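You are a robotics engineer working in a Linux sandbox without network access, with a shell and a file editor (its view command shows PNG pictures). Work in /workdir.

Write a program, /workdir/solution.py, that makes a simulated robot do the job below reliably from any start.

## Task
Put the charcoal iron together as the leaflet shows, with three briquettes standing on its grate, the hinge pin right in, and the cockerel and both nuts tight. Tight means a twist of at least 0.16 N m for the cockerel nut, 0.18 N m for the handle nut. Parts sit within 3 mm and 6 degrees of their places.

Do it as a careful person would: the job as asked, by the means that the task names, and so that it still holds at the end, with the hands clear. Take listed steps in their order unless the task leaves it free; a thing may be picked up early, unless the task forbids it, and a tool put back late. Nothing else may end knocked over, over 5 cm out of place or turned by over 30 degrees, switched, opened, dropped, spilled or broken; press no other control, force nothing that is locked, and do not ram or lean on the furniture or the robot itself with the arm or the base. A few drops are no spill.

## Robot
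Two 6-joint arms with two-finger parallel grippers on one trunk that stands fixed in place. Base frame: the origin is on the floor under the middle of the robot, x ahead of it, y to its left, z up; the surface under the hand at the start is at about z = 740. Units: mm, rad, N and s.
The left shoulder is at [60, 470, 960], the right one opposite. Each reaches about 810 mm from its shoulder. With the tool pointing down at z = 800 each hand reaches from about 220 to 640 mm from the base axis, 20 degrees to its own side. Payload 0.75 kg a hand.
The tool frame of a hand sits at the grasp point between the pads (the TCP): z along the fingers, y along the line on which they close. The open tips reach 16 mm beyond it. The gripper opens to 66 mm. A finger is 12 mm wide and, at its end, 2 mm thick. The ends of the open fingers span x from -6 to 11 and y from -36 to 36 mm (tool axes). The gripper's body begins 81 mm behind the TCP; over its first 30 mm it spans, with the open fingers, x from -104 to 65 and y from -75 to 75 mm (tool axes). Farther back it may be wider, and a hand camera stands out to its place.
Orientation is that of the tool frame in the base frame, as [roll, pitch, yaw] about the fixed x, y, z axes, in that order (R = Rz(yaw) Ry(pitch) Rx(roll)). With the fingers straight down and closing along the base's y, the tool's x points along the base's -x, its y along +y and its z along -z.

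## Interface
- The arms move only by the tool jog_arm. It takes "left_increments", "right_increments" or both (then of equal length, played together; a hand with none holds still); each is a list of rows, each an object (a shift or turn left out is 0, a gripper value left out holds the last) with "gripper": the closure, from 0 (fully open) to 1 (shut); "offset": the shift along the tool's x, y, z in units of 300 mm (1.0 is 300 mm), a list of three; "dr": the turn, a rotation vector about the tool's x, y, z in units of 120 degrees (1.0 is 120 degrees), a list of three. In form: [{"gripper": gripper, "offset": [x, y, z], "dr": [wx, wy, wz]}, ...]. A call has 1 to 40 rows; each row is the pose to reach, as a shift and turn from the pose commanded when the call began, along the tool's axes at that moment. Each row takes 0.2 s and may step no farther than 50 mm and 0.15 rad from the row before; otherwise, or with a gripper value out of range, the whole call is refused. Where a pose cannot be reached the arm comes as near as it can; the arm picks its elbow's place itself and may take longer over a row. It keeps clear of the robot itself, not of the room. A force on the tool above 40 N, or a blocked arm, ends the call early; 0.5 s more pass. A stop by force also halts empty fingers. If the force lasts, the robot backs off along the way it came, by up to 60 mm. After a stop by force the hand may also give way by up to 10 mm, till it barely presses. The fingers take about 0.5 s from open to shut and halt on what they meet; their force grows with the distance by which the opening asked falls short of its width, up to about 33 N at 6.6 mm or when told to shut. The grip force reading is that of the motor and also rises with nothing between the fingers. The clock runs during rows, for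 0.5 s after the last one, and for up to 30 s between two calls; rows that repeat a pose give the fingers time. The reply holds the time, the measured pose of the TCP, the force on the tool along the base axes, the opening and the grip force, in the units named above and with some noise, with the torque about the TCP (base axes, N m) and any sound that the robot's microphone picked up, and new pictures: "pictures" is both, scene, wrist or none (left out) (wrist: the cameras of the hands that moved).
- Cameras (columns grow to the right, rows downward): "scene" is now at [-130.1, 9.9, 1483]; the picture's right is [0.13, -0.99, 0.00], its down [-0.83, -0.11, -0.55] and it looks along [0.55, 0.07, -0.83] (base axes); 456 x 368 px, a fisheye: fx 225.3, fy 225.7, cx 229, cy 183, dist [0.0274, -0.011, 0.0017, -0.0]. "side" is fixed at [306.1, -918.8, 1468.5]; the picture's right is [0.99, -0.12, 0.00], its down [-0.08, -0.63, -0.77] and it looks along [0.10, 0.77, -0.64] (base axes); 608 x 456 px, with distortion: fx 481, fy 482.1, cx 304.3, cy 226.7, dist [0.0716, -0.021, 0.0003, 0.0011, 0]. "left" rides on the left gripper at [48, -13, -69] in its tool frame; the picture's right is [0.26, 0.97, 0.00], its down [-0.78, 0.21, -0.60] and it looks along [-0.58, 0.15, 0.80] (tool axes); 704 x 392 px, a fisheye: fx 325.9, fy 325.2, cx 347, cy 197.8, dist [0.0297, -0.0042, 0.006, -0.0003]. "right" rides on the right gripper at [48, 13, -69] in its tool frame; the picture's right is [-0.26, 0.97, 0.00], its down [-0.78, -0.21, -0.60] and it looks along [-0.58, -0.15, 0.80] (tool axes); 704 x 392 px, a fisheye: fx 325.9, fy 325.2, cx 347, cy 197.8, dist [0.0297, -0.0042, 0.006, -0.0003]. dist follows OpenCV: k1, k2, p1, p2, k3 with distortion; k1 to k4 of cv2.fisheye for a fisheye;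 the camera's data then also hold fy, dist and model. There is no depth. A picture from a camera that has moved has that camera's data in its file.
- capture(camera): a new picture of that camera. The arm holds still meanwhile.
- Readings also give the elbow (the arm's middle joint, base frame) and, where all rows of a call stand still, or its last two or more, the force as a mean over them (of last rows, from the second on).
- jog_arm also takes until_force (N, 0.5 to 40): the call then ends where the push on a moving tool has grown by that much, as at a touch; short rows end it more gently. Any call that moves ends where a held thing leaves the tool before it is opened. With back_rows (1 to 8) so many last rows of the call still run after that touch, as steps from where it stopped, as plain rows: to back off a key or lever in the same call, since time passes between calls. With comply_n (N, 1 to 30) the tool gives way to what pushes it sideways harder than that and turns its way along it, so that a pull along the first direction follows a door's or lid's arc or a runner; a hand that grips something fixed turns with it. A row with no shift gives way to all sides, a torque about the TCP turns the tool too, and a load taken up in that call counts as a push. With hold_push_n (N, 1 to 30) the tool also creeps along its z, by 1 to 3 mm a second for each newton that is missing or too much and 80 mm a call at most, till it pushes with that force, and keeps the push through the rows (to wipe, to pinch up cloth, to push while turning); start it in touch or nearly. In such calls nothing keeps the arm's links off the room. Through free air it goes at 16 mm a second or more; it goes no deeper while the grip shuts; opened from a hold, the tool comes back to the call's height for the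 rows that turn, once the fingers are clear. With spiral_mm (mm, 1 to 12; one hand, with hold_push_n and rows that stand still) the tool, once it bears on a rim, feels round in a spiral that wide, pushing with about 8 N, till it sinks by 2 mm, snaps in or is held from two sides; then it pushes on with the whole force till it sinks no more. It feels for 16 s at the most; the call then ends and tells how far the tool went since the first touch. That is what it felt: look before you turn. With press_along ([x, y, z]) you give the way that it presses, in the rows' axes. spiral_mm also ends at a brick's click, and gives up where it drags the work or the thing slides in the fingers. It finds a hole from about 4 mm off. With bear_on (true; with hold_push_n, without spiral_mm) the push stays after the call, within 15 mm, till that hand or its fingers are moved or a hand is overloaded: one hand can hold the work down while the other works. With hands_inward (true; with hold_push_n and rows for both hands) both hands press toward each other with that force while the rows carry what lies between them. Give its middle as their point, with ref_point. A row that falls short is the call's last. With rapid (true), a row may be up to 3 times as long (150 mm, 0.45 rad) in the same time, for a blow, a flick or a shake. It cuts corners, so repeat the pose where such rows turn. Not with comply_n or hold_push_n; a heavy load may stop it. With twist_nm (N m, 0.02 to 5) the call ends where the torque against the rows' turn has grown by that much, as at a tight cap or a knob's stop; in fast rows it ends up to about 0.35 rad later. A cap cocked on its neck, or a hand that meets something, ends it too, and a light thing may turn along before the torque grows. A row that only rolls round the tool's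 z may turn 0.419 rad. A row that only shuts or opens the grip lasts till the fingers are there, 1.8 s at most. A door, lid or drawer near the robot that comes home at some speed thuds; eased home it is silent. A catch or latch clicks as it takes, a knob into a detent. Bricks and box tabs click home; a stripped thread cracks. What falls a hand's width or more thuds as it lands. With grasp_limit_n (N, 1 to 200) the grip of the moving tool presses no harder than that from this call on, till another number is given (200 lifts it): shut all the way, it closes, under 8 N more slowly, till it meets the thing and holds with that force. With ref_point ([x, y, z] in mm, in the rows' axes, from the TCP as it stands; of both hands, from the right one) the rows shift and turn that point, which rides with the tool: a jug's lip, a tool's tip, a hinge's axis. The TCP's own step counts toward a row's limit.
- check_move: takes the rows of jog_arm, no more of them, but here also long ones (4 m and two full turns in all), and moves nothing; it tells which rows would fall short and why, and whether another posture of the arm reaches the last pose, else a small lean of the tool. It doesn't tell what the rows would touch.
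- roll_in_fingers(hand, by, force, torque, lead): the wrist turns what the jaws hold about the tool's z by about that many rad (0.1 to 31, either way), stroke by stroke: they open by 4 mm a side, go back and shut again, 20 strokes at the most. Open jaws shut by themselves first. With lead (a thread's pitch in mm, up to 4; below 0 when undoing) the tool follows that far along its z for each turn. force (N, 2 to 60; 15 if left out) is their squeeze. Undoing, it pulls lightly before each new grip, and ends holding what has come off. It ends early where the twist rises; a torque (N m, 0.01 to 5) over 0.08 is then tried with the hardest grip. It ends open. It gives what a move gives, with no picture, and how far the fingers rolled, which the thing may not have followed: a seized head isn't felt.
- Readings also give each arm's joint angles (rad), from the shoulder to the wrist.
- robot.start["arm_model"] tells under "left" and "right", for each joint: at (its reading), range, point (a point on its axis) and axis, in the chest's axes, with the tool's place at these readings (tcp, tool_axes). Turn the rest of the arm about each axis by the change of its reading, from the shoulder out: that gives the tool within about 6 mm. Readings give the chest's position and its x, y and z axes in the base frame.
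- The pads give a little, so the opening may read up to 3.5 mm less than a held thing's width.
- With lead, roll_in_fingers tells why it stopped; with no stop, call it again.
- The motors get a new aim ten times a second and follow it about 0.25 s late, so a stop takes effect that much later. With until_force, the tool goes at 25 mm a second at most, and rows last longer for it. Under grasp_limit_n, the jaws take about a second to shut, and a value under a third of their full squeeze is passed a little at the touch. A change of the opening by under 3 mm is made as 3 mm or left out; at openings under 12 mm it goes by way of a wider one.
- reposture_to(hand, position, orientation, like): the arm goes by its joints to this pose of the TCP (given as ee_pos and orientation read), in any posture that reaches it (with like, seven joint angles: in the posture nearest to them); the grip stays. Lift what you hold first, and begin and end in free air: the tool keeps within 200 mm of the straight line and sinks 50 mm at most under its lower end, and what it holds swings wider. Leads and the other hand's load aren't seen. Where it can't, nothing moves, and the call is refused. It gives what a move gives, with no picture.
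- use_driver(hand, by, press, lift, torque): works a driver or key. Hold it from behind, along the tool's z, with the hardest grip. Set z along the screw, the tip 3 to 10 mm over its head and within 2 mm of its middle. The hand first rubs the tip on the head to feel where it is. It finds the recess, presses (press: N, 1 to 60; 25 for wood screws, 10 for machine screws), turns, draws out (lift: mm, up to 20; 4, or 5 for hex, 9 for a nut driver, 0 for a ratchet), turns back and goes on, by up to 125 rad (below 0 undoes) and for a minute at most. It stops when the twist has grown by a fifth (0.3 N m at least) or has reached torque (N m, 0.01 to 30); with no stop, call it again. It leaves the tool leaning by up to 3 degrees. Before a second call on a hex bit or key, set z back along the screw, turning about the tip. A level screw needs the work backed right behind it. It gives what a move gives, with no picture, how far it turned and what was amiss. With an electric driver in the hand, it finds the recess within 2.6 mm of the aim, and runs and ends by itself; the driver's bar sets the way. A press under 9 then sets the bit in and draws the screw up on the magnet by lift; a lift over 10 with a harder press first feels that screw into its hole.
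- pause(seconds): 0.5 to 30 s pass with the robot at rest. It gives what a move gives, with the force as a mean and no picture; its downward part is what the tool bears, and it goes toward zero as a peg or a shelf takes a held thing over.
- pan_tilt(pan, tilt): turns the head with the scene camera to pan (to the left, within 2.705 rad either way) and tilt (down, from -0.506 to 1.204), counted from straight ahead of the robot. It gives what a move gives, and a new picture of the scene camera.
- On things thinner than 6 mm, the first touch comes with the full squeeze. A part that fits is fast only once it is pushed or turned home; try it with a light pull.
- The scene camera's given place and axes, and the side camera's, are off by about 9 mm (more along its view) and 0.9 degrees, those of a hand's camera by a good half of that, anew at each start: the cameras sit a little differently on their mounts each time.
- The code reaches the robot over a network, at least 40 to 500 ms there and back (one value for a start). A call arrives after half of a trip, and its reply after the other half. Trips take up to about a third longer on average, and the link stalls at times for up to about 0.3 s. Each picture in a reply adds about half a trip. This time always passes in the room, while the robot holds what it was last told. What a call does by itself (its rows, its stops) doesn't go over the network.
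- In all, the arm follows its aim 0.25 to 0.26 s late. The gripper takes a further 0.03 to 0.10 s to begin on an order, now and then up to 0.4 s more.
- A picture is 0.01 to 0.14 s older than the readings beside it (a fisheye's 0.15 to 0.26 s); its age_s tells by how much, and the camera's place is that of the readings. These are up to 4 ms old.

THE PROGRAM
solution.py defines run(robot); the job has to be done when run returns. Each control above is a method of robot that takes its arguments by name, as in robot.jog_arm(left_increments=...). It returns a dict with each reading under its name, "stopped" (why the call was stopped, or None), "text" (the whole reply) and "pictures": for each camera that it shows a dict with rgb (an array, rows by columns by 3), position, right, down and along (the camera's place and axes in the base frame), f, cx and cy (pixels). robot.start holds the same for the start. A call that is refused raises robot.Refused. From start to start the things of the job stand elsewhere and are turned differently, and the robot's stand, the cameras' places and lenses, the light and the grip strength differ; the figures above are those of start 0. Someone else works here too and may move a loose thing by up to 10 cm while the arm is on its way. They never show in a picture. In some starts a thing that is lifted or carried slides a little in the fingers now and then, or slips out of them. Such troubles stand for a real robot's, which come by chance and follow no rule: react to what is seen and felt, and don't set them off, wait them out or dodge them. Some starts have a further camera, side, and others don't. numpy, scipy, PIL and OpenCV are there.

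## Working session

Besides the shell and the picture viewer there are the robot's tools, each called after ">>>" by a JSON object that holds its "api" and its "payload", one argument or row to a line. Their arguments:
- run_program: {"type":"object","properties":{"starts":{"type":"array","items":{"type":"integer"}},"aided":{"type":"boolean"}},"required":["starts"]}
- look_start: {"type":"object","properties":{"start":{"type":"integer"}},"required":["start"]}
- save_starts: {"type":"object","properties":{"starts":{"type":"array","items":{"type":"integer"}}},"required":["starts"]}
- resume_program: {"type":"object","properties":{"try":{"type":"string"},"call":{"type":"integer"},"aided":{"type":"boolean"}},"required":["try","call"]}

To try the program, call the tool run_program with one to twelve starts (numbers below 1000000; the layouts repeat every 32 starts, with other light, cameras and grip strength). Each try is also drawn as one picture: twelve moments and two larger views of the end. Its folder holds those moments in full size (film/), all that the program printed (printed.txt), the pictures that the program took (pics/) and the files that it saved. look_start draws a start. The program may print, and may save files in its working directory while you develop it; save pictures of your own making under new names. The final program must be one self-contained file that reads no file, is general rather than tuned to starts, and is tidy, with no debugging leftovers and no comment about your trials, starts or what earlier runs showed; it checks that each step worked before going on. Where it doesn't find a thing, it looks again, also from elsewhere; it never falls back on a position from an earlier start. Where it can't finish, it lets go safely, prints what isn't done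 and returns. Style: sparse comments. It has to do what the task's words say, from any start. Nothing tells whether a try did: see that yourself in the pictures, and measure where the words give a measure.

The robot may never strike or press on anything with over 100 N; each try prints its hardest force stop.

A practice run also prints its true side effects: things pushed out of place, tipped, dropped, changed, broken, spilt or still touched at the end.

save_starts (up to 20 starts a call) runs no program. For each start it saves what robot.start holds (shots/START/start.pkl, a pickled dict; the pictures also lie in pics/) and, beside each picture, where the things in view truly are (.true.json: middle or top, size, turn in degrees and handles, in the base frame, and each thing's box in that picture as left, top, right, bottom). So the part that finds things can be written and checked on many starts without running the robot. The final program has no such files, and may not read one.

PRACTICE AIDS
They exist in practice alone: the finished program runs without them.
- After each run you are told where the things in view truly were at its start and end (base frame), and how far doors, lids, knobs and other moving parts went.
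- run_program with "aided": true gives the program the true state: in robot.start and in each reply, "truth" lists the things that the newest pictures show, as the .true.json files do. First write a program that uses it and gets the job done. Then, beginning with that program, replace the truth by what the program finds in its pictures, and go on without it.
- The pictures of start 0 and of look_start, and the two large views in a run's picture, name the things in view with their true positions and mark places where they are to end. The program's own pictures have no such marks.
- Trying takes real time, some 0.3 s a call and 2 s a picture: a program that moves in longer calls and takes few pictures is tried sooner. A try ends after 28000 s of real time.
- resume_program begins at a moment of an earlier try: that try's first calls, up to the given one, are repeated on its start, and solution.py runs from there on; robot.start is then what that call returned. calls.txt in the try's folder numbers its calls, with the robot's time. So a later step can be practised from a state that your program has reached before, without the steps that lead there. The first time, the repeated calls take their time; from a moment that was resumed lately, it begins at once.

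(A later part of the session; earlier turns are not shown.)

```bash
cd /workdir; cat src/d_view.py src/f_world.py
```

```text
# Pictures

def camera_pose(picture):
    axes = np.array([picture["right"], picture["down"], picture["along"]]).T
    return frame(picture["position"], Rotation.from_matrix(axes).as_matrix())


def soft(x):
    return 1 / (1 + np.exp(-np.clip(x, -30, 30)))


def pick(image, uv):
    """An image's values at any array of pixel positions."""
    flat = np.float32(uv).reshape(-1, 2)
    n = len(flat)
    flat = np.concatenate([flat, np.zeros((-n % 256 + 256, 2), np.float32)]).reshape(-1, 256, 2)
    out = cv2.remap(image, flat, None, cv2.INTER_LINEAR, borderMode=cv2.BORDER_REPLICATE)
    return out.reshape(-1, *image.shape[2:])[:n].reshape(uv.shape[:-1] + image.shape[2:]) / np.float32(255)


def backdrop(image, mask, default):
    """The smooth level of an image where the mask is set, spread over the rest."""
    pair = cv2.resize(np.float32(np.dstack([image * mask, mask])), None, fx=0.125, fy=0.125, interpolation=cv2.INTER_AREA)
    pair = cv2.GaussianBlur(pair, (0, 0), 3) + 0.1 * cv2.GaussianBlur(pair, (0, 0), 10)
    return cv2.resize((pair[..., 0] + 0.002 * default) / (pair[..., 1] + 0.002), image.shape[::-1])


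class View:
    """A fisheye picture, with maps of its edges and of how much each pixel looks like each material."""

    def __init__(self, picture, tint=None):
        self.f = np.array([picture["f"], picture["fy"]])
        self.c = np.array([picture["cx"], picture["cy"]])
        self.k = np.array(picture["dist"])
        self.rgb = picture["rgb"]
        self.size = np.array(self.rgb.shape[1::-1])
        pixels = np.dstack(np.indices(self.rgb.shape[:2])[::-1])
        self.free = np.uint8(255) * (norm((pixels - self.c) / self.f, axis=2) < 1.04)
        self.coarse = self.rays(pixels[1::4, 1::4] + 0.5).reshape(-1, 3)

        rgb = cv2.GaussianBlur(np.float32(self.rgb), (0, 0), 0.85) + 4
        self.slope = [np.int16(cv2.Sobel(rgb, cv2.CV_32F, *d, ksize=1) * 127.5) for d in ((1, 0), (0, 1))]
        light = rgb.mean(2)
        u, v = np.log(rgb[..., 0] / rgb[..., 1]), np.log(rgb[..., 1] / rgb[..., 2])
        if tint is None:
            table = (light > 110) & (u > -0.03) & (u < 0.2) & (v > 0.13) & (v < 0.36)
            tint = (np.median(u[table]), np.median(v[table])) if table.sum() > 500 else (0.1, 0.22)
        self.tint = tint
        u, v = u - tint[0], v - tint[1]
        table = (light > 80) & (abs(u) < 0.06) & (abs(v + 0.02) < 0.08)
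        light = light / (np.median(light[table]) if table.sum() > 500 else 180)
        table &= light > 0.7
        u, v = u - backdrop(u, table, 0), v - backdrop(v, table, 0)
        wood = soft((u - 0.11) / 0.025) * soft((0.2 - v + u) / 0.05) * soft((v - u + 0.16) / 0.04)
        light = light / backdrop(light, table | ((wood > 0.5) & (light > 0.6)), 1)
        lit = soft((light - 0.16) / 0.03)
        brass, red = soft((v - u - 0.2) / 0.05), soft((u - 0.38 - 0.3 * np.maximum(v - 0.3, 0)) / 0.05)
        self.light = np.uint8(255 * np.minimum(light, 1))
        self.like = np.uint8(255 * np.array([
            soft((0.66 - light) / 0.05) * soft((0.17 - v) / 0.04) * soft((0.2 - u) / 0.04) * soft((u + 0.2) / 0.03),
            np.maximum(soft((-0.07 - v) / 0.018), soft((0.72 - light) / 0.04) * (1 - brass) * (1 - red)),
            brass * lit, red * lit, wood * soft((light - 0.33) / 0.05),
            soft((0.08 - abs(u)) / 0.015) * soft((0.09 - abs(v - 0.02)) / 0.015) * soft((light - 0.5) / 0.05),
            soft((0.62 - light / cv2.morphologyEx(light, cv2.MORPH_CLOSE, np.ones((9, 9)))) / 0.06)]))

    def project(self, P):
        r = np.hypot(P[..., 0], P[..., 1]) + 1e-9
        a = np.minimum(np.arctan2(r, P[..., 2]), 1.7)
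        s, k = a * a, self.k
        bent = a * (1 + s * (k[0] + s * (k[1] + s * (k[2] + s * k[3]))))
        return self.c + self.f * P[..., :2] * (bent / r)[..., None]

    def rays(self, uv):
        m = (np.asarray(uv, float) - self.c) / self.f
        bent = norm(m, axis=-1) + 1e-9
        a, k = bent, self.k
        for _ in range(6):
            s = a * a
            a = bent / (1 + s * (k[0] + s * (k[1] + s * (k[2] + s * k[3]))))
        return np.concatenate([m * (np.sin(a) / bent)[..., None], np.cos(a)[..., None]], -1)

    def shows(self, uv, border=4):
        inside = ((uv > border) & (uv < self.size - 1 - border)).all(-1)
        return inside & (pick(self.free, uv) > 0.9)

    def edges_of(self, shape, T, others=(), pitch=4.0):
        """The visible edge points of a shape at T; T and the other things are in the camera's frame."""
        e = shape.seen_edges(inv(T)[:3, 3], pitch / self.f[0])
        Q = carry(T, e.P)
        keep = self.shows(self.project(Q))
        for other, where in others:
            back = inv(where)
            keep[keep] = ~other.hides(back[:3, 3], carry(back, Q[keep]), 0.3, 0.985)
        e.share = np.full(len(keep), (keep & e.rim).sum() / (e.rim.sum() + 1e-9))
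        return SimpleNamespace(**{k: v[keep] for k, v in vars(e).items()})

    def lay(self, e, T):
        """Pixels and outward normals of edge points, and how a shift of a point moves it along that normal."""
        Q = carry(T, e.P)
        uv = self.project(Q)
        J = np.stack([self.project(Q + 0.01 * a) - uv for a in (X, Y, Z)], -1) / 0.01 @ T[:3, :3]
        run = np.einsum("nij,nj->ni", J, np.cross(e.out, unit(Q) @ T[:3, :3]))
        n = unit(run[:, ::-1] * [1, -1])
        n *= np.sign(np.einsum("ni,nij,nj->n", n, J, e.out))[:, None]
        return uv, n, np.einsum("ni,nij->nj", n, J)

    def nearest_edges(self, e, uv, n, reach):
        """For each point, how far along its normal the likeliest edge lies, and how clear that edge is."""
        steps = np.arange(-np.ceil(reach) - 1, np.ceil(reach) + 1.1, 0.5)
        line = uv[:, None] + n[:, None] * steps[:, None]
        band = line[:, :, None] + (n[:, ::-1] * [1, -1])[:, None, None] * np.array([-1.5, 0, 1.5])[:, None]
        gx, gy = (pick(s, band).mean(2) for s in self.slope)
        nx, ny = n[:, 0, None, None], n[:, 1, None, None]
        across = gx * nx + gy * ny
        g, askew = norm(across, axis=2), norm(gx * ny - gy * nx, axis=2)
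        like = np.zeros((2, *g.shape))
        for tone in np.unique(e.tone):
            i = e.tone == tone
            like[:, i] = pick(self.like[tone], np.array([line[i] + n[i, None] * d for d in (-2.5, 2.5)]))
        inner = 0.08 + 0.92 * np.minimum(*like)
        outer = (0.1 + 0.9 * like[0]) * (1 - 0.6 * like[1])
        outer = np.where((e.tone == STEEL)[:, None], np.maximum(outer, 0.45), outer)
        clear = np.where(e.rim[:, None], outer, np.maximum(0.6 * inner, 0.25 * (e.tone == STEEL)[:, None]))
        clear = clear * g * g / (g * g + 8 + 50 * pick(self.light, line) + 3 * askew * askew) * (pick(self.free, line) > 0.9)
        clear[:, 1:-1] *= (g[:, 1:-1] >= g[:, :-2]) & (g[:, 1:-1] > g[:, 2:])
        best = 1 + np.argmax((clear * (g + 1) ** 0.3 * np.exp(-(steps / reach) ** 2))[:, 1:-1], axis=1)
        i = np.arange(len(uv))
        a, b, c = g[i, best - 1], g[i, best], g[i, best + 1]
        return steps[best] + 0.25 * np.clip((a - c) / (a - 2 * b + c - 1e-6), -1, 1), clear[i, best]

    def covered(self, shapes, grow):
        """The pixels that shapes, posed in the camera's frame and grown by some mm, cover."""
        mask = np.zeros(len(self.coarse), bool)
        for shape, T in shapes:
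            back = inv(T)
            mask |= shape.hides(back[:3, 3], carry(back, 2000 * self.coarse), grow)
        mask = np.float32(mask).reshape(self.size[1] // 4, -1)
        return cv2.resize(mask, tuple(self.size), interpolation=cv2.INTER_LINEAR) > 0.2

    def fit(self, shape, T, prior, cov, others, reaches, pitch):
        """Slides a shape from T onto the picture's edges; cov is the doubt of the prior, in the shape's frame."""
        stiff = np.linalg.inv(cov)
        for step, reach in enumerate(reaches):
            if step % 2 == 0:
                e = self.edges_of(shape, T, others, pitch)
                if e.rim.sum() < 4:
                    return SimpleNamespace(T=T, score=0.0, count=0.0, share=0.0, doubt=0.0)
            uv, n, G = self.lay(e, T)
            d, clear = self.nearest_edges(e, uv, n, reach)
            J = np.c_[G, np.cross(e.P, G)]
            off, x = untwist(inv(prior) @ T), np.zeros(6)
            for _ in range(4):
                r = d - J @ x
                w = clear / (1 + (r / (0.45 * reach)) ** 2) ** 2 / (0.5 + 0.35 * reach) ** 2
                info = J.T @ (J * w[:, None])
                x = np.linalg.solve(info + stiff, J.T @ (w * d) - stiff @ off)
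            T = T @ twist(x)
        off = untwist(inv(prior) @ T)
        hit = np.minimum(clear * 1.6, 1) * np.exp(-0.5 * (r / 0.9) ** 2)
        weight = np.where(e.rim, 1, 0.3)
        noise = np.linalg.inv(info + 1e-3 * stiff)
        return SimpleNamespace(T=T, score=hit @ weight / weight.sum(), count=weight.sum() * pitch, share=e.share[0],
                               doubt=off @ stiff @ off, error=noise @ (info + stiff) @ off, noise=noise)

    def seek(self, shape, T, cov, others=(), pitch=None):
        """The best fit of a shape that is expected at T, searched for as widely as its covariance asks."""
        size = shape.radius * self.f[0] / norm(carry(T, shape.centre))
        pitch = pitch or np.clip(size / 18, 2, 6)
        e = self.edges_of(shape, T, others, 2 * pitch)
        if e.rim.sum() < 3:
            return SimpleNamespace(T=T, score=0.0, count=0.0, share=0.0, doubt=0.0)
        G = self.lay(e, T)[2]
        J = np.c_[G, np.cross(e.P, G)]
        reach = 2.5 * np.sqrt(np.percentile((J @ cov * J).sum(1), 80))
        starts = [T]
        if reach > max(6, min(size / 5, 12)):
            starts += [U for _, U in self.scan(shape, T, min(reach, 90), 2)]
        first = np.clip(reach, 3, np.clip(size / 5, 4, 16))
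        reaches = np.geomspace(first, 1.6, 4 if first < 5 else 6 if first < 9 else 10)
        fits = [self.fit(shape, U, T, cov, others, reaches, pitch) for U in starts]
        return max(fits, key=lambda f: f.score * f.count / (f.count + size) - 0.004 * f.doubt)

    def scan(self, shape, T, reach, keep):
        """The best places of a shape's outline within reach (pixels) of T, as (score, pose)."""
        size = shape.radius * self.f[0] / norm(carry(T, shape.centre))
        e = shape.seen_edges(inv(T)[:3, 3], np.clip(size / 10, 2.5, 30) / self.f[0])
        if e.rim.sum() < 8:
            return []
        uv, n, _ = self.lay(e, T)
        gap = np.clip(size / 14, 2, 5)
        steps = np.arange(-(reach // gap), reach // gap + 1) * gap
        moves = np.stack(np.meshgrid(steps, steps), -1)
        score = np.zeros(moves.shape[:2])
        for tone in np.unique(e.tone[e.rim]):
            i = e.rim & (e.tone == tone)
            at = moves[:, :, None] + uv[i]
            within, beyond = (pick(self.like[tone], at + n[i] * d * gap) for d in (-1, 1))
            score += np.where(self.shows(at, 0), within * (1 - 0.75 * beyond), 0.3).sum(2)
        score /= e.rim.sum()
        peaks = np.argwhere(score >= cv2.dilate(score, np.ones((5, 5))))
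        peaks = sorted(peaks, key=lambda p: -score[tuple(p)])[:keep]
        middle = uv.mean(0)
        found = []
        for p in peaks:
            a, b = self.rays(middle), self.rays(middle + moves[tuple(p)])
            found.append((score[tuple(p)], turn(unit(np.cross(a, b)), angle(a, b)) @ T))
        return found


# What is known of the things on the table

CELL = 3.0
GRID = np.stack(np.meshgrid(np.arange(201, 840, CELL), np.arange(-780, 780, CELL), TABLE), -1)[:, :, 0]


def cell_of(P):
    return (P[..., :2] - GRID[0, 0, :2]) / CELL


class Kind:
    """A sort of part: how it looks, how it can lie, which turns leave it the same, and how it can be held."""

    def __init__(self, name, shape, tone, rests, count=1, same=(), grips=(), squeeze=40):
        self.name, self.shape, self.tone, self.count, self.squeeze = name, shape, tone, count, squeeze
        self.middle = frame(shape.centre)
        self.same = np.array([self.middle @ S @ inv(self.middle) for S in same] or [np.eye(4)])
        self.grips = [g for group in grips for g in group]
        self.rests = []
        coloured = shape.edges[shape.tone == tone, :2].reshape(-1, 3)
        for R, period in rests:
            T = frame(R=R[:3, :3]) @ frame(-(coloured.min(0) + coloured.max(0)) / 2)
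            self.rests.append((shift(z=R[2, 3] - carry(T, shape.corners)[:, 2].min()) @ T, period))


class Thing:
    """A part at a pose in the frame of its parent, which is an arm, another thing or, as None, the robot."""

    def __init__(self, kind, local, slot):
        self.kind, self.shape, self.local, self.slot = kind, kind.shape, local, slot
        self.parent, self.grip, self.misses = None, None, 0

    @property
    def pose(self):
        return self.local if self.parent is None else self.parent.pose @ self.local

    @property
    def centre(self):
        return carry(self.pose, self.shape.centre)

    def doubt(self, mm, degrees):
        """A covariance in the thing's frame, given about its centre in the robot's axes or, if held, about the pads."""
        A = adjoint(inv(self.local) @ PAD if isinstance(self.parent, Arm) else inv(self.pose) @ frame(self.centre))
        return A @ spread(mm, degrees) @ A.T


class World:
    def __init__(self, robot):
        self.arms = Arm(robot, "left", 0), Arm(robot, "right", 12)
        self.things, self.tints = [], {}
        self.inland = np.full(GRID.shape[:2], 255, np.uint8)
        self.bounds = np.array([(0, -570, TABLE + 150), (690, 570, 2000)])
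        self.P = np.zeros((24 + 6 * 24,) * 2)
        for arm in self.arms:
            self.P[arm.slot, arm.slot] = np.diag((np.array([1, 1, 1, 3, 3, 3]) * DEG) ** 2)
            self.P[arm.mount_slot, arm.mount_slot] = spread((3, 3, 5.5), 0.3)

    def all(self, kind):
        return [t for t in self.things if t.kind is kind]

    def add(self, kind, pose, mm, degrees):
        taken = {t.slot.start for t in self.things}
        first = next(i for i in range(24, len(self.P), 6) if i not in taken)
        thing = Thing(kind, pose, slice(first, first + 6))
        self.things.append(thing)
        self.put(thing, None, pose, mm, degrees)
        return thing

    def put(self, thing, parent, local, mm, degrees):
        thing.parent, thing.local = parent, local
        self.P[thing.slot] = self.P[:, thing.slot] = 0
        self.loosen(thing, mm, degrees)

    def loosen(self, thing, mm, degrees):
        self.P[thing.slot, thing.slot] += thing.doubt(mm, degrees)

    def hand_over(self, thing, parent):
        """Ties a thing to another parent where it is."""
        J, local = self.jacobian(thing), thing.pose
        if parent is not None:
            local = inv(parent.pose) @ local
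            J = J - adjoint(inv(local)) @ self.jacobian(parent)
        A = np.eye(len(self.P))
        A[thing.slot] = J
        self.P = A @ self.P @ A.T
        thing.parent, thing.local = parent, local

    def jacobian(self, item, read=None):
        J = np.zeros((6, len(self.P)))
        if isinstance(item, Arm):
            J[:, item.slot] = item.jacobian((item.read if read is None else read) + item.offsets)
        elif item is not None:
            J = adjoint(inv(item.local)) @ self.jacobian(item.parent)
            J[:, item.slot] += np.eye(6)
        return J

    def correct(self, J, error, noise):
        gain = np.linalg.solve(J @ self.P @ J.T + noise, J @ self.P).T
        x = gain @ error
        self.P = self.P - gain @ (J @ self.P)
        self.P = (self.P + self.P.T) / 2
        for arm in self.arms:
            arm.offsets, arm.mount = arm.offsets + x[arm.slot], arm.mount @ twist(x[arm.mount_slot])
        for thing in self.things:
            thing.local = thing.local @ twist(x[thing.slot])

    def remember(self):
        return self.P.copy(), [(a, a.offsets, a.mount) for a in self.arms], [(t, t.local) for t in self.things]

    def restore(self, memory):
        self.P, self.things = memory[0].copy(), [t for t, _ in memory[2]]
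        for arm, offsets, mount in memory[1]:
            arm.offsets, arm.mount = offsets, mount
        for thing, local in memory[2]:
            thing.local = local

    # Seeing

    def camera(self, view):
        return forward(view.arm.side, view.read + view.arm.offsets) @ view.arm.mount

    def open_view(self, arm):
        """Prepares the newest picture of a hand, in which its own fingers tell where the camera sits."""
        view = View(arm.reply["pictures"][arm.name], self.tints.get(arm.name))
        self.tints[arm.name] = view.tint
        view.arm, view.read, view.seen = arm, arm.read, {}
        view.fingers = finger_shape(round(max(arm.gap, 0), 1))
        if arm.held is None and arm.gap > 60:
            J = np.zeros((6, len(self.P)))
            J[:, arm.mount_slot] = -adjoint(arm.mount)
            fit = view.seek(view.fingers, inv(arm.mount), J @ self.P @ J.T + spread(0.3, 0.05), pitch=8)
            if fit.score > 0.4 and fit.doubt < 25:
                self.correct(J, fit.error, fit.noise + spread(0.2, 0.3))
        view.whole = copy.copy(view)
        view.free = view.free * ~view.covered([(view.fingers, inv(arm.mount))], 0.9)
        return view

    def match(self, view, thing, mm=0.8, degrees=0.8, use=True):
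        """Fits a thing in a picture, and learns from the fit if it is a good one."""
        back = inv(self.camera(view))
        T = back @ thing.pose
        others = [(t.shape, back @ t.pose) for t in self.things if t is not thing]
        others = [(s, U) for s, U in others if overlap(s, U, thing.shape, T)]
        lens = view
        if thing.parent is view.arm:
            lens, others = view.whole, others + [(view.fingers, inv(view.arm.mount))]
        J = adjoint(inv(view.arm.mount)) @ self.jacobian(view.arm, view.read)
        J[:, view.arm.mount_slot] += np.eye(6)
        J = self.jacobian(thing) - adjoint(inv(T)) @ J
        S = J @ self.P @ J.T
        fit = lens.seek(thing.shape, T, S + thing.doubt(mm, degrees), others)
        loose = np.sqrt(np.trace(S[:3, :3])) > 12
        fit.good = fit.score > 0.33 + 0.1 * loose and fit.share > 0.15 + 0.3 * loose and fit.count > 25 and fit.doubt < 20
        if fit.good and use:
            noise = fit.noise + thing.doubt(0.15 + 0.0005 * norm(T[:3, 3]), 0.1 + 6 / thing.shape.radius)
            if fit.error @ np.linalg.solve(S + noise, fit.error) > 25:
                self.loosen(thing, 2 * mm, 2 * degrees)
            self.correct(J, fit.error, noise)
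            view.seen[thing] = fit
        return fit

    def ground(self, kind, xy):
        """The height of what a thing at xy lies on, and whether it surely lies flat there."""
        for board in self.all(BOARD) if kind.shape.radius < 80 else ():
            beyond = (abs(carry(inv(board.pose), np.r_[xy, TABLE])[:2]) - [80, 125]).max()
            if beyond < kind.shape.radius:
                return TABLE + 8 * (beyond < 0), False
        return TABLE, kind not in (PIN, SHIELD, COCKEREL)

    def mask_known(self, views):
        for view in views:
            back = inv(self.camera(view))
            known = [(t.shape, back @ t.pose) for t in self.things if t.kind is not BOARD]
            view.unexplained = view.free * ~view.covered(known + [(PLATFORM, back)], 3)

    def plan_of(self, views, tone, height):
        """A map of the table: how well the pictures agree on a colour that no known thing explains."""
        like, weight = np.zeros(GRID.shape[:2]), np.full(GRID.shape[:2], 0.02)
        for view in views:
            Q = carry(inv(self.camera(view)), GRID + height * Z)
            uv = view.project(Q)
            w = view.shows(uv) * pick(view.unexplained, uv) * (300 / norm(Q, axis=2)) ** 3
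            like += w * pick(view.like[tone], uv)
            weight += w
        return np.uint8(255 * like / weight)

    def map_room(self, views):
        """Finds the table's top and the leaflet that stands on it."""
        self.mask_known(views)
        bare = self.plan_of(views, BARE, 0)
        _, labels, sizes, _ = cv2.connectedComponentsWithStats(cv2.erode(np.uint8(bare > 170), np.ones((5, 5))))
        labels = np.isin(labels, 1 + np.flatnonzero(sizes[1:, 4] > 0.2 * sizes[1:, 4].max()))
        corners = cv2.boxPoints(cv2.minAreaRect(np.argwhere(labels)[:, ::-1].copy()))
        top = cv2.fillConvexPoly(np.zeros_like(bare), np.int32(corners.round()), 1)
        self.inland = np.uint8(np.minimum(CELL * cv2.distanceTransform(np.pad(top, 1), cv2.DIST_L2, 3), 255))[1:-1, 1:-1]
        sides = GRID[top > 0][:, 1]
        self.bounds = np.array([(0, sides.min() - 25, TABLE), (900, sides.max() + 25, 2000)])
        paper = self.plan_of(views, STEEL, 2)
        x, y, yaw = mesh(np.arange(500, 820, 5), np.arange(-350, 351, 10), np.arange(-40, 41, 2))
        feet = shift(x, y, TABLE) @ turn(Z, yaw)
        along = np.outer(np.linspace(-195, 195, 14), Y)
        ends = np.outer([-222, 222] * 2, Y) + np.outer([10, 10, 25, 25], X)
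        front, behind, beside = (pick(paper, cell_of(carry(feet, P))).mean(1) for P in (along - 6 * X, along + 6 * X, ends))
        score = behind - front - 0.2 * beside
        if score.max() > 0.25:
            self.add(LEAFLET, feet[score.argmax()], 0, 0)

    def clues(self, views, tone, size):
        """Places on the table, likeliest first, where something of this colour is not yet accounted for."""
        height = 25 if tone == IRON else 13
        like = np.float32(self.plan_of(views, tone, height)) / 255
        like = np.where(self.inland > 2 * CELL, like, cv2.blur(like * (self.inland > 2 * CELL), (5, 5)))
        like = cv2.GaussianBlur(like, (0, 0), size / 4 / CELL) - cv2.GaussianBlur(like, (0, 0), size / CELL)
        if tone == STEEL:
            like += np.max([self.plan_of(views, BORE, z + board) for z in (SHORT, LONG) for board in (0, 8)], 0) / 255 \
                * (self.inland > 0)
        peaks = np.argwhere((like >= cv2.dilate(like, np.ones((int(size / CELL) | 1,) * 2))) & (like > 0.12))
        return [GRID[i] + height * Z for i in sorted(map(tuple, peaks), key=lambda i: -like[i])]

    def guesses(self, kinds, point, views):
        """Poses of these kinds near a point that suit the picture with the best look at it, best first."""
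        def clearness(view):
            Q = carry(inv(self.camera(view)), point + np.c_[circle(0.7 * size, 12), np.zeros(12)])
            return view.shows(view.project(Q)).mean() ** 2 / norm(Q[0]) ** 2

        size = max(kind.shape.radius for kind in kinds)
        found = []
        for view in sorted(views, key=clearness, reverse=True)[:2]:
            camera = self.camera(view)
            back = inv(camera)
            unsure = np.sqrt(np.trace(self.P[view.arm.slot, view.arm.slot]))
            for kind in kinds:
                radius = kind.shape.radius
                reach = view.f[0] * ((0.5 * radius + 6) / norm(point - camera[:3, 3]) + min(unsure, 0.06))
                best = []
                for rest, period in kind.rests:
                    for yaw in np.arange(0, period, 10 if radius > 50 else 15):
                        T = shift(*point[:2], self.ground(kind, point[:2])[0]) @ turn(Z, yaw) @ rest
                        best += [(*hit, T) for hit in view.scan(kind.shape, back @ T, reach, keep=1)]
                for score, U, T in sorted(best, key=lambda b: -b[0])[:3]:
                    centre = carry(T, kind.shape.centre)
                    ray = camera[:3, :3] @ carry(U, kind.shape.centre)
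                    moved = camera[:3, 3] + ray * (centre[2] - camera[2, 3]) / ray[2] - centre
                    found.append((score, kind, frame(moved) @ T, view))
        return sorted([f for f in found if f[0] > 0.3], key=lambda f: -f[0])

    def try_guess(self, kind, pose, first, views):
        """Adds a thing on trial and rates how well all the pictures bear it out."""
        flat = self.ground(kind, carry(pose, kind.shape.centre)[:2])[1]
        thing = self.add(kind, pose, (1, 1, 0.3 if flat else 3), (0.2, 0.2, 7) if flat else (4, 4, 8))
        camera = self.jacobian(first.arm, first.read)
        self.loosen(thing, (4 + np.sqrt(np.trace((camera @ self.P @ camera.T)[:3, :3]))) * np.array([1, 1, 0]), 0)
        fits = [self.match(first, thing)]
        thing.rating = 0.0
        if fits[0].good:
            rest = sorted(views, key=lambda v: (v.arm is not first.arm, norm(self.camera(v)[:3, 3] - thing.centre)))
            fits += [self.match(v, thing) for v in rest if v is not first]
            weights = np.array([f.count * f.share for f in fits])
            thing.rating = weights @ [f.score for f in fits] / (weights.sum() + 0.35 * kind.shape.radius)
        return thing

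    def discover(self, kinds, views, patience=1):
        """Looks in the pictures for those of these kinds that are still missing."""
        def missing():
            return [kind for kind in kinds if len(self.all(kind)) < kind.count]

        def taken(point):
            return any(t.shape.depth(carry(inv(t.pose), [point - 12 * Z]))[0] < 6 for t in self.things if t.kind.tone == tone)

        if not missing():
            return
        self.mask_known(views)
        tone, size = kinds[0].tone, min(np.ptp(kind.shape.corners, axis=0)[:2].min() for kind in missing())
        likely = []
        for point in self.clues(views, tone, size)[:patience * (4 + 3 * len(kinds))]:
            if not missing() or taken(point):
                continue
            before, trials = self.remember(), []
            for _, kind, pose, view in self.guesses(missing(), point, views)[:6]:
                trials.append((self.try_guess(kind, pose, view, views).rating, kind, pose, view, point))
                self.restore(before)
            best = max(trials, key=lambda trial: trial[0], default=[0])
            if DEBUG and trials: print('   ', point, best[1].name, round(best[0], 2))
            if best[0] > 0.6:
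                self.try_guess(*best[1:4], views)
            elif best[0] > 0.42:
                likely.append(best)
        for _, kind, pose, view, point in sorted(likely, key=lambda trial: -trial[0]):
            before = self.remember()
            if kind in missing() and not taken(point) and self.try_guess(kind, pose, view, views).rating < 0.4:
                self.restore(before)


def overlap(a, A, b, B):
    """Whether shape a at A can hide some of shape b at B from the origin."""
    p, q = carry(A, a.centre), carry(B, b.centre)
    wide = np.arcsin(min(a.radius / norm(p), 1)) + np.arcsin(min(b.radius / norm(q), 1))
    return norm(p) - a.radius < norm(q) + b.radius and (angle(p, q) * DEG < wide or norm(p) < a.radius)
```

```bash
cd /workdir; cat src/g_kinds.py src/h_shop.py
```

```text
# How the parts lie and how they are held

class Grip:
    """The tool's pose T in a part's frame. Only a final grip suits the assembly; the others serve to move the part."""

    def __init__(self, T, width, final=True, cost=0.0, pads=PAD):
        self.T, self.width, self.final, self.cost, self.pads = T, width, final, cost, pads
        self.opening, self.release = min(round(width) + 10, OPEN), round(width) + 5


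def pinch(point, width, pitches, depths=(10,), across=0, final=None, flips=(0, 180), axial=False, cost=0.0):
    """Grips that close along a part's y axis, turned by across, and are pitched about that line.

    The point lies so deep in the fingers, whose tips are at 16. The pitches in final suit the assembly.
    """
    pads = [shift(0 if axial else 3.4, 0, depth) for depth in depths]
    return [Grip(frame(point) @ turn(Z, across) @ turn(Y, pitch) @ DOWN @ turn(Z, flip) @ inv(P), width,
                 final is None or pitch in final, cost + 0.15 * (P[2, 3] - depths[0]), P)
            for pitch in pitches for flip in flips for P in pads]


def spins(step, over=False):
    return [turn(X, flip) @ turn(Z, yaw) for flip in (0, 180)[:1 + over] for yaw in range(0, 360, step)]


def wall_grips():
    leans = range(-45, 46, 15)
    grips = [pinch((WALL / 2, 0, RIM - 9), WALL, leans, (7,), 90)]
    for s in BOTH:
        grips.append(pinch((-12, s * 38, 87), 7.5, leans, (7,), cost=0.2))
        for x in (31.5, 73.5, 115.5, 149):
            slope = heading(np.array([2, half_width(x + 1) - half_width(x - 1)]))
            grips.append(pinch((x, s * (half_width(x) - WALL / 2), RIM - 9), WALL, leans, (7,), s * slope))
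    return grips


def sleeve_kind(name, length):
    return Kind(name, sleeve_shape(length), STEEL, [(UPRIGHT, 1), (turn(X, 90), 180)], 2, spins(15, True),
                [pinch((0, 0, length - 9), 16.2, (0, 15, 30, 45), final=(0, 15)),
                 pinch((0, 0, length - 9), 16.2, (45, 60, 90), (13,), final=())])


UPRIGHT = np.eye(4)
LEANS = (0, -15, 15, -30, 30, -42, 42)
BODY = Kind("body", body_shape(), IRON, [(UPRIGHT, 360)], grips=wall_grips())
COVER = Kind("lid", lid_shape(), IRON, [(UPRIGHT, 360)], grips=[
    pinch((x, 0, 11), 15.4, [pitch], flips=[flip], cost=(x - 74) / 20)
    for x, pitch, flip in ((74, -4, 180), (82, -8, 180), (82, 12, 0), (90, 8, 0))])
GRATE = Kind("grate", grate_shape(), IRON, [(UPRIGHT, 360)], grips=[
    pinch((77.5, 0, 46), 51.9, LEANS, (6,), 90), pinch((101.7, 0, 46), 25.2, LEANS, (6,), final=(), cost=1.5)])
BRIQUETTE = Kind("briquette", briquette_shape(), IRON, [(UPRIGHT, 60), (turn(X, 90), 180)], 3, spins(60, True), [
    pinch((0, 0, 36), 32.9, (0, 15, 30, 45), (8,)), pinch((0, 0, 30), 38, (45, 90), (7,), 90, final=(), cost=1)], 15)
SHUTTER = Kind("shutter", shutter_shape(), BRASS, [(UPRIGHT, 360)], grips=[
    pinch((40, 0, 8.7), 17.6, (25, 35, 45), (12.8,)), pinch((40, 0, 8.7), 17.6, (0, -20, -40), (12.8,), final=()),
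    pinch((23, 0, 1.3), 41.6, (0,), (15.2,), final=(), cost=2)])
PIN = Kind("hinge pin", pin_shape(), BRASS, [(turn(Y, 90), 360)], 1, spins(15), [
    pinch((0, 0, 4.5), 16, [90], (10.5, 12), flips=[180]), pinch((0, 0, 7), 16, (105, 120), (10.5, 12), flips=[180]),
    pinch((0, 0, 7.5), 16, (60, 90, 120), (10.5, 12), final=())])
COCKEREL = Kind("cockerel", cockerel_shape(), BRASS, [(UPRIGHT, 360), (turn(X, 100), 360), (turn(X, -100), 360)], grips=[
    pinch((0, 0, 33), 7, (0,), axial=True), pinch((0, 0, 30), 7, (-25, 25), final=()),
    pinch((0, 0, 33), 32, (-130, -100, -75, -60, -52, 52, 60, 75, 100, 130), (12, 14), 90, final=())])
SHORT_SLEEVE, LONG_SLEEVE = sleeve_kind("short sleeve", SHORT), sleeve_kind("long sleeve", LONG)
SHIELD = Kind("shield", shield_shape(), BRASS, [(shift(z=18), 180), (UPRIGHT, 180)], 1, spins(180, True), [
    pinch((0, 0, 1), 54, (0, 15, 30, 42), (11, 15.3), final=(0, 15, 30))])
HANDLE = Kind("handle", handle_shape(), RED, [(UPRIGHT, 180)], 1, spins(180, True), [
    pinch((0, 0, 11.5), 23.2, (0, 15, 30, 42), (8, 10), final=(0, 15, 30))])
NUT = Kind("nut", nut_shape(), BRASS, [(UPRIGHT, 1)], 2, spins(15), [
    pinch((0, 0, 10), 25.4, (0,), (8.5,), flips=(0,), axial=True), pinch((0, 0, 10), 25.4, (15, 30, 42), final=())])
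BOARD = Kind("board", board_shape(), WOOD, [(UPRIGHT, 360)])
STAND = Kind("stand", stand_shape(), WOOD, [(UPRIGHT, 180)])
LEAFLET = Kind("leaflet", leaflet_shape(), BARE, [])
FAMILIES = [[BODY, COVER, GRATE], [BOARD], [SHIELD], [BRIQUETTE], [HANDLE], [PIN, COCKEREL, SHUTTER, NUT],
            [SHORT_SLEEVE, LONG_SLEEVE]]
FIXED = (BOARD, STAND, LEAFLET)
DEBUG = False


class Step:
    """A step of the leaflet.

    The part begins to mate at entry mm from its seat along way_out, with its point tip, and is let go at drop mm.
    """

    def __init__(self, kind, seat, entry, way_out=Z, drop=0.0, tip=(0, 0, 0)):
        self.kind, self.seat, self.entry, self.way_out, self.drop, self.tip = kind, seat, entry, way_out, drop, frame(tip)
        self.way = frame(np.outer(np.linspace(drop, entry + 25, int(entry / 20) + 3), way_out))

    @property
    def number(self):
        return STEPS.index(self)


def on_studs(kind, height, xs=STUDS, drop=0.0):
    return [Step(kind, shift(x, 0, RIM + height), STUD_TOP - height, drop=drop) for x in xs]


STEPS = [Step(SHUTTER, shift(-0.4, 0, 16.5) @ turn(Y, -90), 30),
         Step(GRATE, shift(5.3, 0, SOLE), RIM - SOLE - 4, tip=(80, 0, 6)),
         *(Step(BRIQUETTE, shift(x, 0, SOLE + 9.5) @ turn(Z, 30), 48) for x in (131.7, 82.8, 34)),
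         Step(COVER, shift(z=RIM), 17, tip=(85, 0, 0)),
         Step(PIN, shift(HINGE_X, -LUG - 16, HINGE_Z) @ turn(X, -90), 88, -Y, tip=(0, 0, 100)),
         Step(COCKEREL, shift(FRONT_STUD, 0, RIM + LID), FRONT_TOP - RIM - LID),
         *on_studs(SHORT_SLEEVE, LID, drop=6), *on_studs(SHIELD, LID + SHORT, [np.mean(STUDS)], 10),
         *on_studs(LONG_SLEEVE, LID + SHORT + 2), *on_studs(HANDLE, LID + SHORT + 2 + LONG, [np.mean(STUDS)]),
         *on_studs(NUT, LID + SHORT + 2 + LONG + 23)]


# Moving the hands among the things, and looking at them

def separation(a, A, pitch, b, B):
    """The gap between shape a at each of the poses A and shape b at B."""
    T = inv(B) @ A
    gap = b.distance(carry(T, a.centre[None])) - a.radius
    near = gap < 25
    if near.any():
        gap[near] = np.minimum(b.distance(carry(T[near], a.skin(pitch))), a.distance(carry(inv(T[near]), b.corners)))
    return gap


class Shop(World):
    def __init__(self, robot):
        super().__init__(robot)
        self.parked, self.last_view, self.lost = set(), None, []

    def gaps(self, arm, tools, opening, load=None, skip=()):
        """The room that a hand and its load have at each pose, by obstacle; None is the table and the walls."""
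        parts = [(finger_shape(round(opening)), tools, 5, 0), (palm_shape(arm.side), tools, 14, 3)]
        if load:
            parts.append((load.shape, tools @ load.local, 7, 0))
        obstacles = {t: (t.shape, t.pose) for t in self.things if t is not load and t not in skip}
        obstacles[PLATFORM] = PLATFORM, np.eye(4)
        gaps = {key: np.min([separation(a, A, pitch, *obstacle) - margin for a, A, pitch, margin in parts], 0)
                for key, obstacle in obstacles.items()}
        corners = np.concatenate([carry(A, a.corners) for a, A, *_ in parts], 1)
        gaps[None] = np.minimum(corners - self.bounds[0], self.bounds[1] - corners).min((1, 2))
        return gaps

    def room(self, arm, tools, opening, load=None, skip=()):
        return np.min(list(self.gaps(arm, tools, opening, load, skip).values()), 0)

    def route(self, arm, end, opening):
        """The joints at the corners of a free way up, across and down."""
        def room(a, b):
            return self.room(arm, forward(arm.side, arm.between(a, b, 30)), opening, arm.held).min()

        start = arm.goal
        ends = forward(arm.side, [start, end])
        first, last = np.minimum([room(start, start), room(end, end)], 4) - 1
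        best = -12, None
        for turning_point in (None, arm.solve(self.park_pose(arm))[0]):
            for level in (0, 820, 860, 900, 950, 1000, 1060):
                raised = arm.solve(shift(z=np.maximum(level - ends[:, 2, 3], 0)) @ ends)[0]
                a, b = (np.clip(q, LOW + arm.offsets, HIGH + arm.offsets) if abs(q - p).max() < 1.5 else p
                        for q, p in zip(raised, (start, end)))
                across = [a, b] if turning_point is None else [a, turning_point, b]
                spare = min(room(start, a) - first, room(b, end) - last, *(room(*leg) - 15 for leg in zip(across, across[1:])))
                best = max(best, (spare, [start, *across, end]), key=lambda option: option[0])
                if spare >= 0:
                    return best[1]
            if best[0] > -5:
                break
        if best[1] is None:
            raise Trouble("no free way for the hand")
        return best[1]

    def go(self, arm, T, opening=None, **options):
        if not arm.in_step:
            arm.regain_step()
        arm.unlearn()
        corners = self.route(arm, arm.solve(T)[0], arm.gap if arm.held else max(arm.opening, opening or 0))
        legs = [arm.between(a, b, 32 if arm.held else 44) for a, b in zip(corners, corners[1:])]
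        arm.follow(np.concatenate(legs), opening, **options)
        self.require_free(arm)

    def require_free(self, arm):
        if arm.halted:
            raise Trouble(f"the {arm.name} arm was halted: {arm.reply['stopped'] or 'out of reach'}")

    def park_pose(self, arm):
        return shift(270, -430 * arm.side, 1070) @ DOWN

    def park(self, arm):
        if arm not in self.parked:
            self.go(arm, self.park_pose(arm))
            self.parked.add(arm)

    def travel(self, arm, T, opening=None):
        """Takes a hand to a pose for a look, with the other one out of the way."""
        self.park(self.arms[arm.side < 0])
        self.parked.discard(arm)
        self.go(arm, T, opening, rest=3, pictures="wrist")

    def snap(self, arm):
        if arm.name not in arm.reply["pictures"]:
            arm.play([arm.goal], rest=2, pictures="wrist")
        moved = abs(arm.read - arm.read_at_picture).sum()
        self.P[arm.slot, arm.slot] += np.eye(6) * (0.08 * DEG) ** 2 * (moved + 0.03)
        self.last_view = self.open_view(arm)
        arm.read_at_picture, arm.reply = arm.read, dict(arm.reply, pictures={})
        return self.last_view

    def look(self, arm, *wanted, only=False):
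        """Updates all that shows in a new picture, and tells whether the wanted things are seen in it."""
        view = self.snap(arm)
        eye = self.camera(view)[:3, 3]
        for thing in sorted(self.things, key=lambda t: norm(t.centre - eye) / t.shape.radius):
            if not only and thing.kind is not LEAFLET and thing not in wanted and thing is not arm.held:
                fit = self.match(view, thing)
                plain = fit.share > 0.7 and fit.count > 70 and thing.parent is None
                thing.misses = 0 if fit.good else thing.misses + plain
        seen = [self.spot(view, thing) for thing in wanted if thing is not arm.held]
        if arm.held:
            seen.append(self.spot(view, arm.held) or arm.held not in wanted)
        for thing in [t for t in self.things if t.misses > 1 and t.kind not in FIXED]:
            self.lose(thing)
        TRACE(self, 'look', view, wanted, seen)
        return all(seen)

    def spot(self, view, thing):
        """Fits a thing that matters now, also if it has shifted somewhat."""
        if thing.parent is view.arm:
            slight, wide = ((0.3, 0.05, 0.3), (0.2, 0.8, 0.2)), ((4, 0.5, 4), (2, 12, 2))
        else:
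            slight, wide = ((0.2, 0.2, 0.05), (0.05, 0.05, 0.2)), ((7, 7, 0.3), (0.3, 0.3, 10))
        self.loosen(thing, *slight)
        before = self.remember()
        near = self.match(view, thing)
        if near.good and near.score > 0.6 and near.doubt < 8:
            return True
        after = self.remember()
        self.restore(before)
        self.loosen(thing, *wide)
        far = self.match(view, thing)
        if far.good and far.score > max(0.42, near.good * near.score + 0.06):
            return True
        self.restore(after)
        return near.good and near.score > 0.38

    def lose(self, thing):
        TRACE(self, 'lost', thing)
        if isinstance(thing.parent, Arm):
            thing.parent.held = None
        self.lost.append(thing.centre)
        self.things.remove(thing)

    def outlook(self, arm, point, distance, earlier):
        """A free tool pose from which the camera sees a point from above, unlike the earlier pictures."""
        yaw, lean, toward, farther = mesh(np.arange(-180, 180, 20), [10, 24, 38], np.arange(0, 360, 45), [1, 1.3, 1.7])
        R = attitude(yaw, lean, toward)
        camera = R @ arm.mount
        sight = camera[:, :3, :3] @ unit(np.array([0, -0.08, 1]))
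        T = frame(point - (distance * farther)[:, None] * sight - camera[:, :3, 3], R[:, :3, :3])
        q, slack = arm.solve(T)
        cost = 4 * (1 + sight[:, 2]) + 1.5 * farther + 0.25 * norm(q - arm.joints, axis=1) + 0.01 / np.maximum(slack, 0.01)
        for view in earlier:
            cost += 0.6 * np.exp(-norm(q - view.read, axis=1) ** 2 / 0.5) * (view.arm is arm)
            cost += np.exp(-norm((T @ arm.mount - self.camera(view))[:, :3, 3], axis=1) / 60)
        order = [i for i in np.argsort(cost) if slack[i] > 0.1]
        for i in range(0, len(order), 40):
            batch = T[order[i:i + 40]]
            free = self.room(arm, batch, OPEN, arm.held) > 20
            if free.any():
                return batch[free.argmax()]
        return None

    def glance(self, point, distance, views, arm=None):
        arm = arm or self.arms[int(point[1] < 0)]
        T = self.outlook(arm, np.r_[point[:2], TABLE], distance, views)
        if T is not None:
            self.travel(arm, T, None if arm.held else OPEN)
            views.append(self.snap(arm))

    def missing(self):
        return [kind for family in FAMILIES for kind in family if len(self.all(kind)) < kind.count]

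    def survey(self, distance, aside=0):
        """Pictures of the whole table."""
        views = []
        for arm in self.arms:
            for x, y in ((340, 470), (600, 480), (620, 260), (360, 250), (340, 30), (540, -10), (470, 140)):
                self.glance(np.array([x + aside, -arm.side * (y + aside)]), distance, views, arm)
        return views

    def identify(self, views, patience=1):
        for family in FAMILIES:
            self.discover(family, views, patience)
        for shield in self.all(SHIELD):
            if shield.parent is None and shield.centre[2] > TABLE + 13 and not self.all(STAND):
                self.add(STAND, shift(*shield.centre[:2], TABLE) @ turn(Z, heading(shield.pose[:, 0])), (2, 2, 0.3), (0.2, 0.2, 2))
        TRACE(self, 'identify', views)

    def first_survey(self):
        views = self.survey(340)
        for family in FAMILIES[:2]:
            self.discover(family, views)
        self.map_room(views)
        self.identify(views)
        self.identify(views, 2)
        if self.missing():
            self.identify(views + self.survey(250, 40), 2)

    def recover_lost(self):
        """Looks for the things that were not where they had been, first around there."""
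        for point in self.lost:
            views = [self.last_view]
            for distance, dx, dy in ((280, 0, 0), (330, 0, 0), (250, 70, 70), (250, -70, -70), (250, 70, -70), (250, -70, 70)):
                if self.missing():
                    self.glance(point[:2] + [dx, dy], distance, views)
                    for thing in self.things:
                        if thing.kind is not LEAFLET:
                            self.match(views[-1], thing)
                    self.identify(views[-3:])
        self.lost = []

    def need(self, kind):
        """A loose thing of this kind."""
        for attempt in range(3):
            self.recover_lost()
            loose = [t for t in self.all(kind) if not isinstance(t.parent, Thing)]
            if loose:
                return min(loose, key=lambda t: (t.parent is None, norm(t.centre - [350, 0, TABLE])))
            if attempt < 2:
                self.identify(self.survey(300 - 70 * attempt, 60 * attempt - 30), 3)
        raise Trouble(f"the {kind.name} was not found")
```

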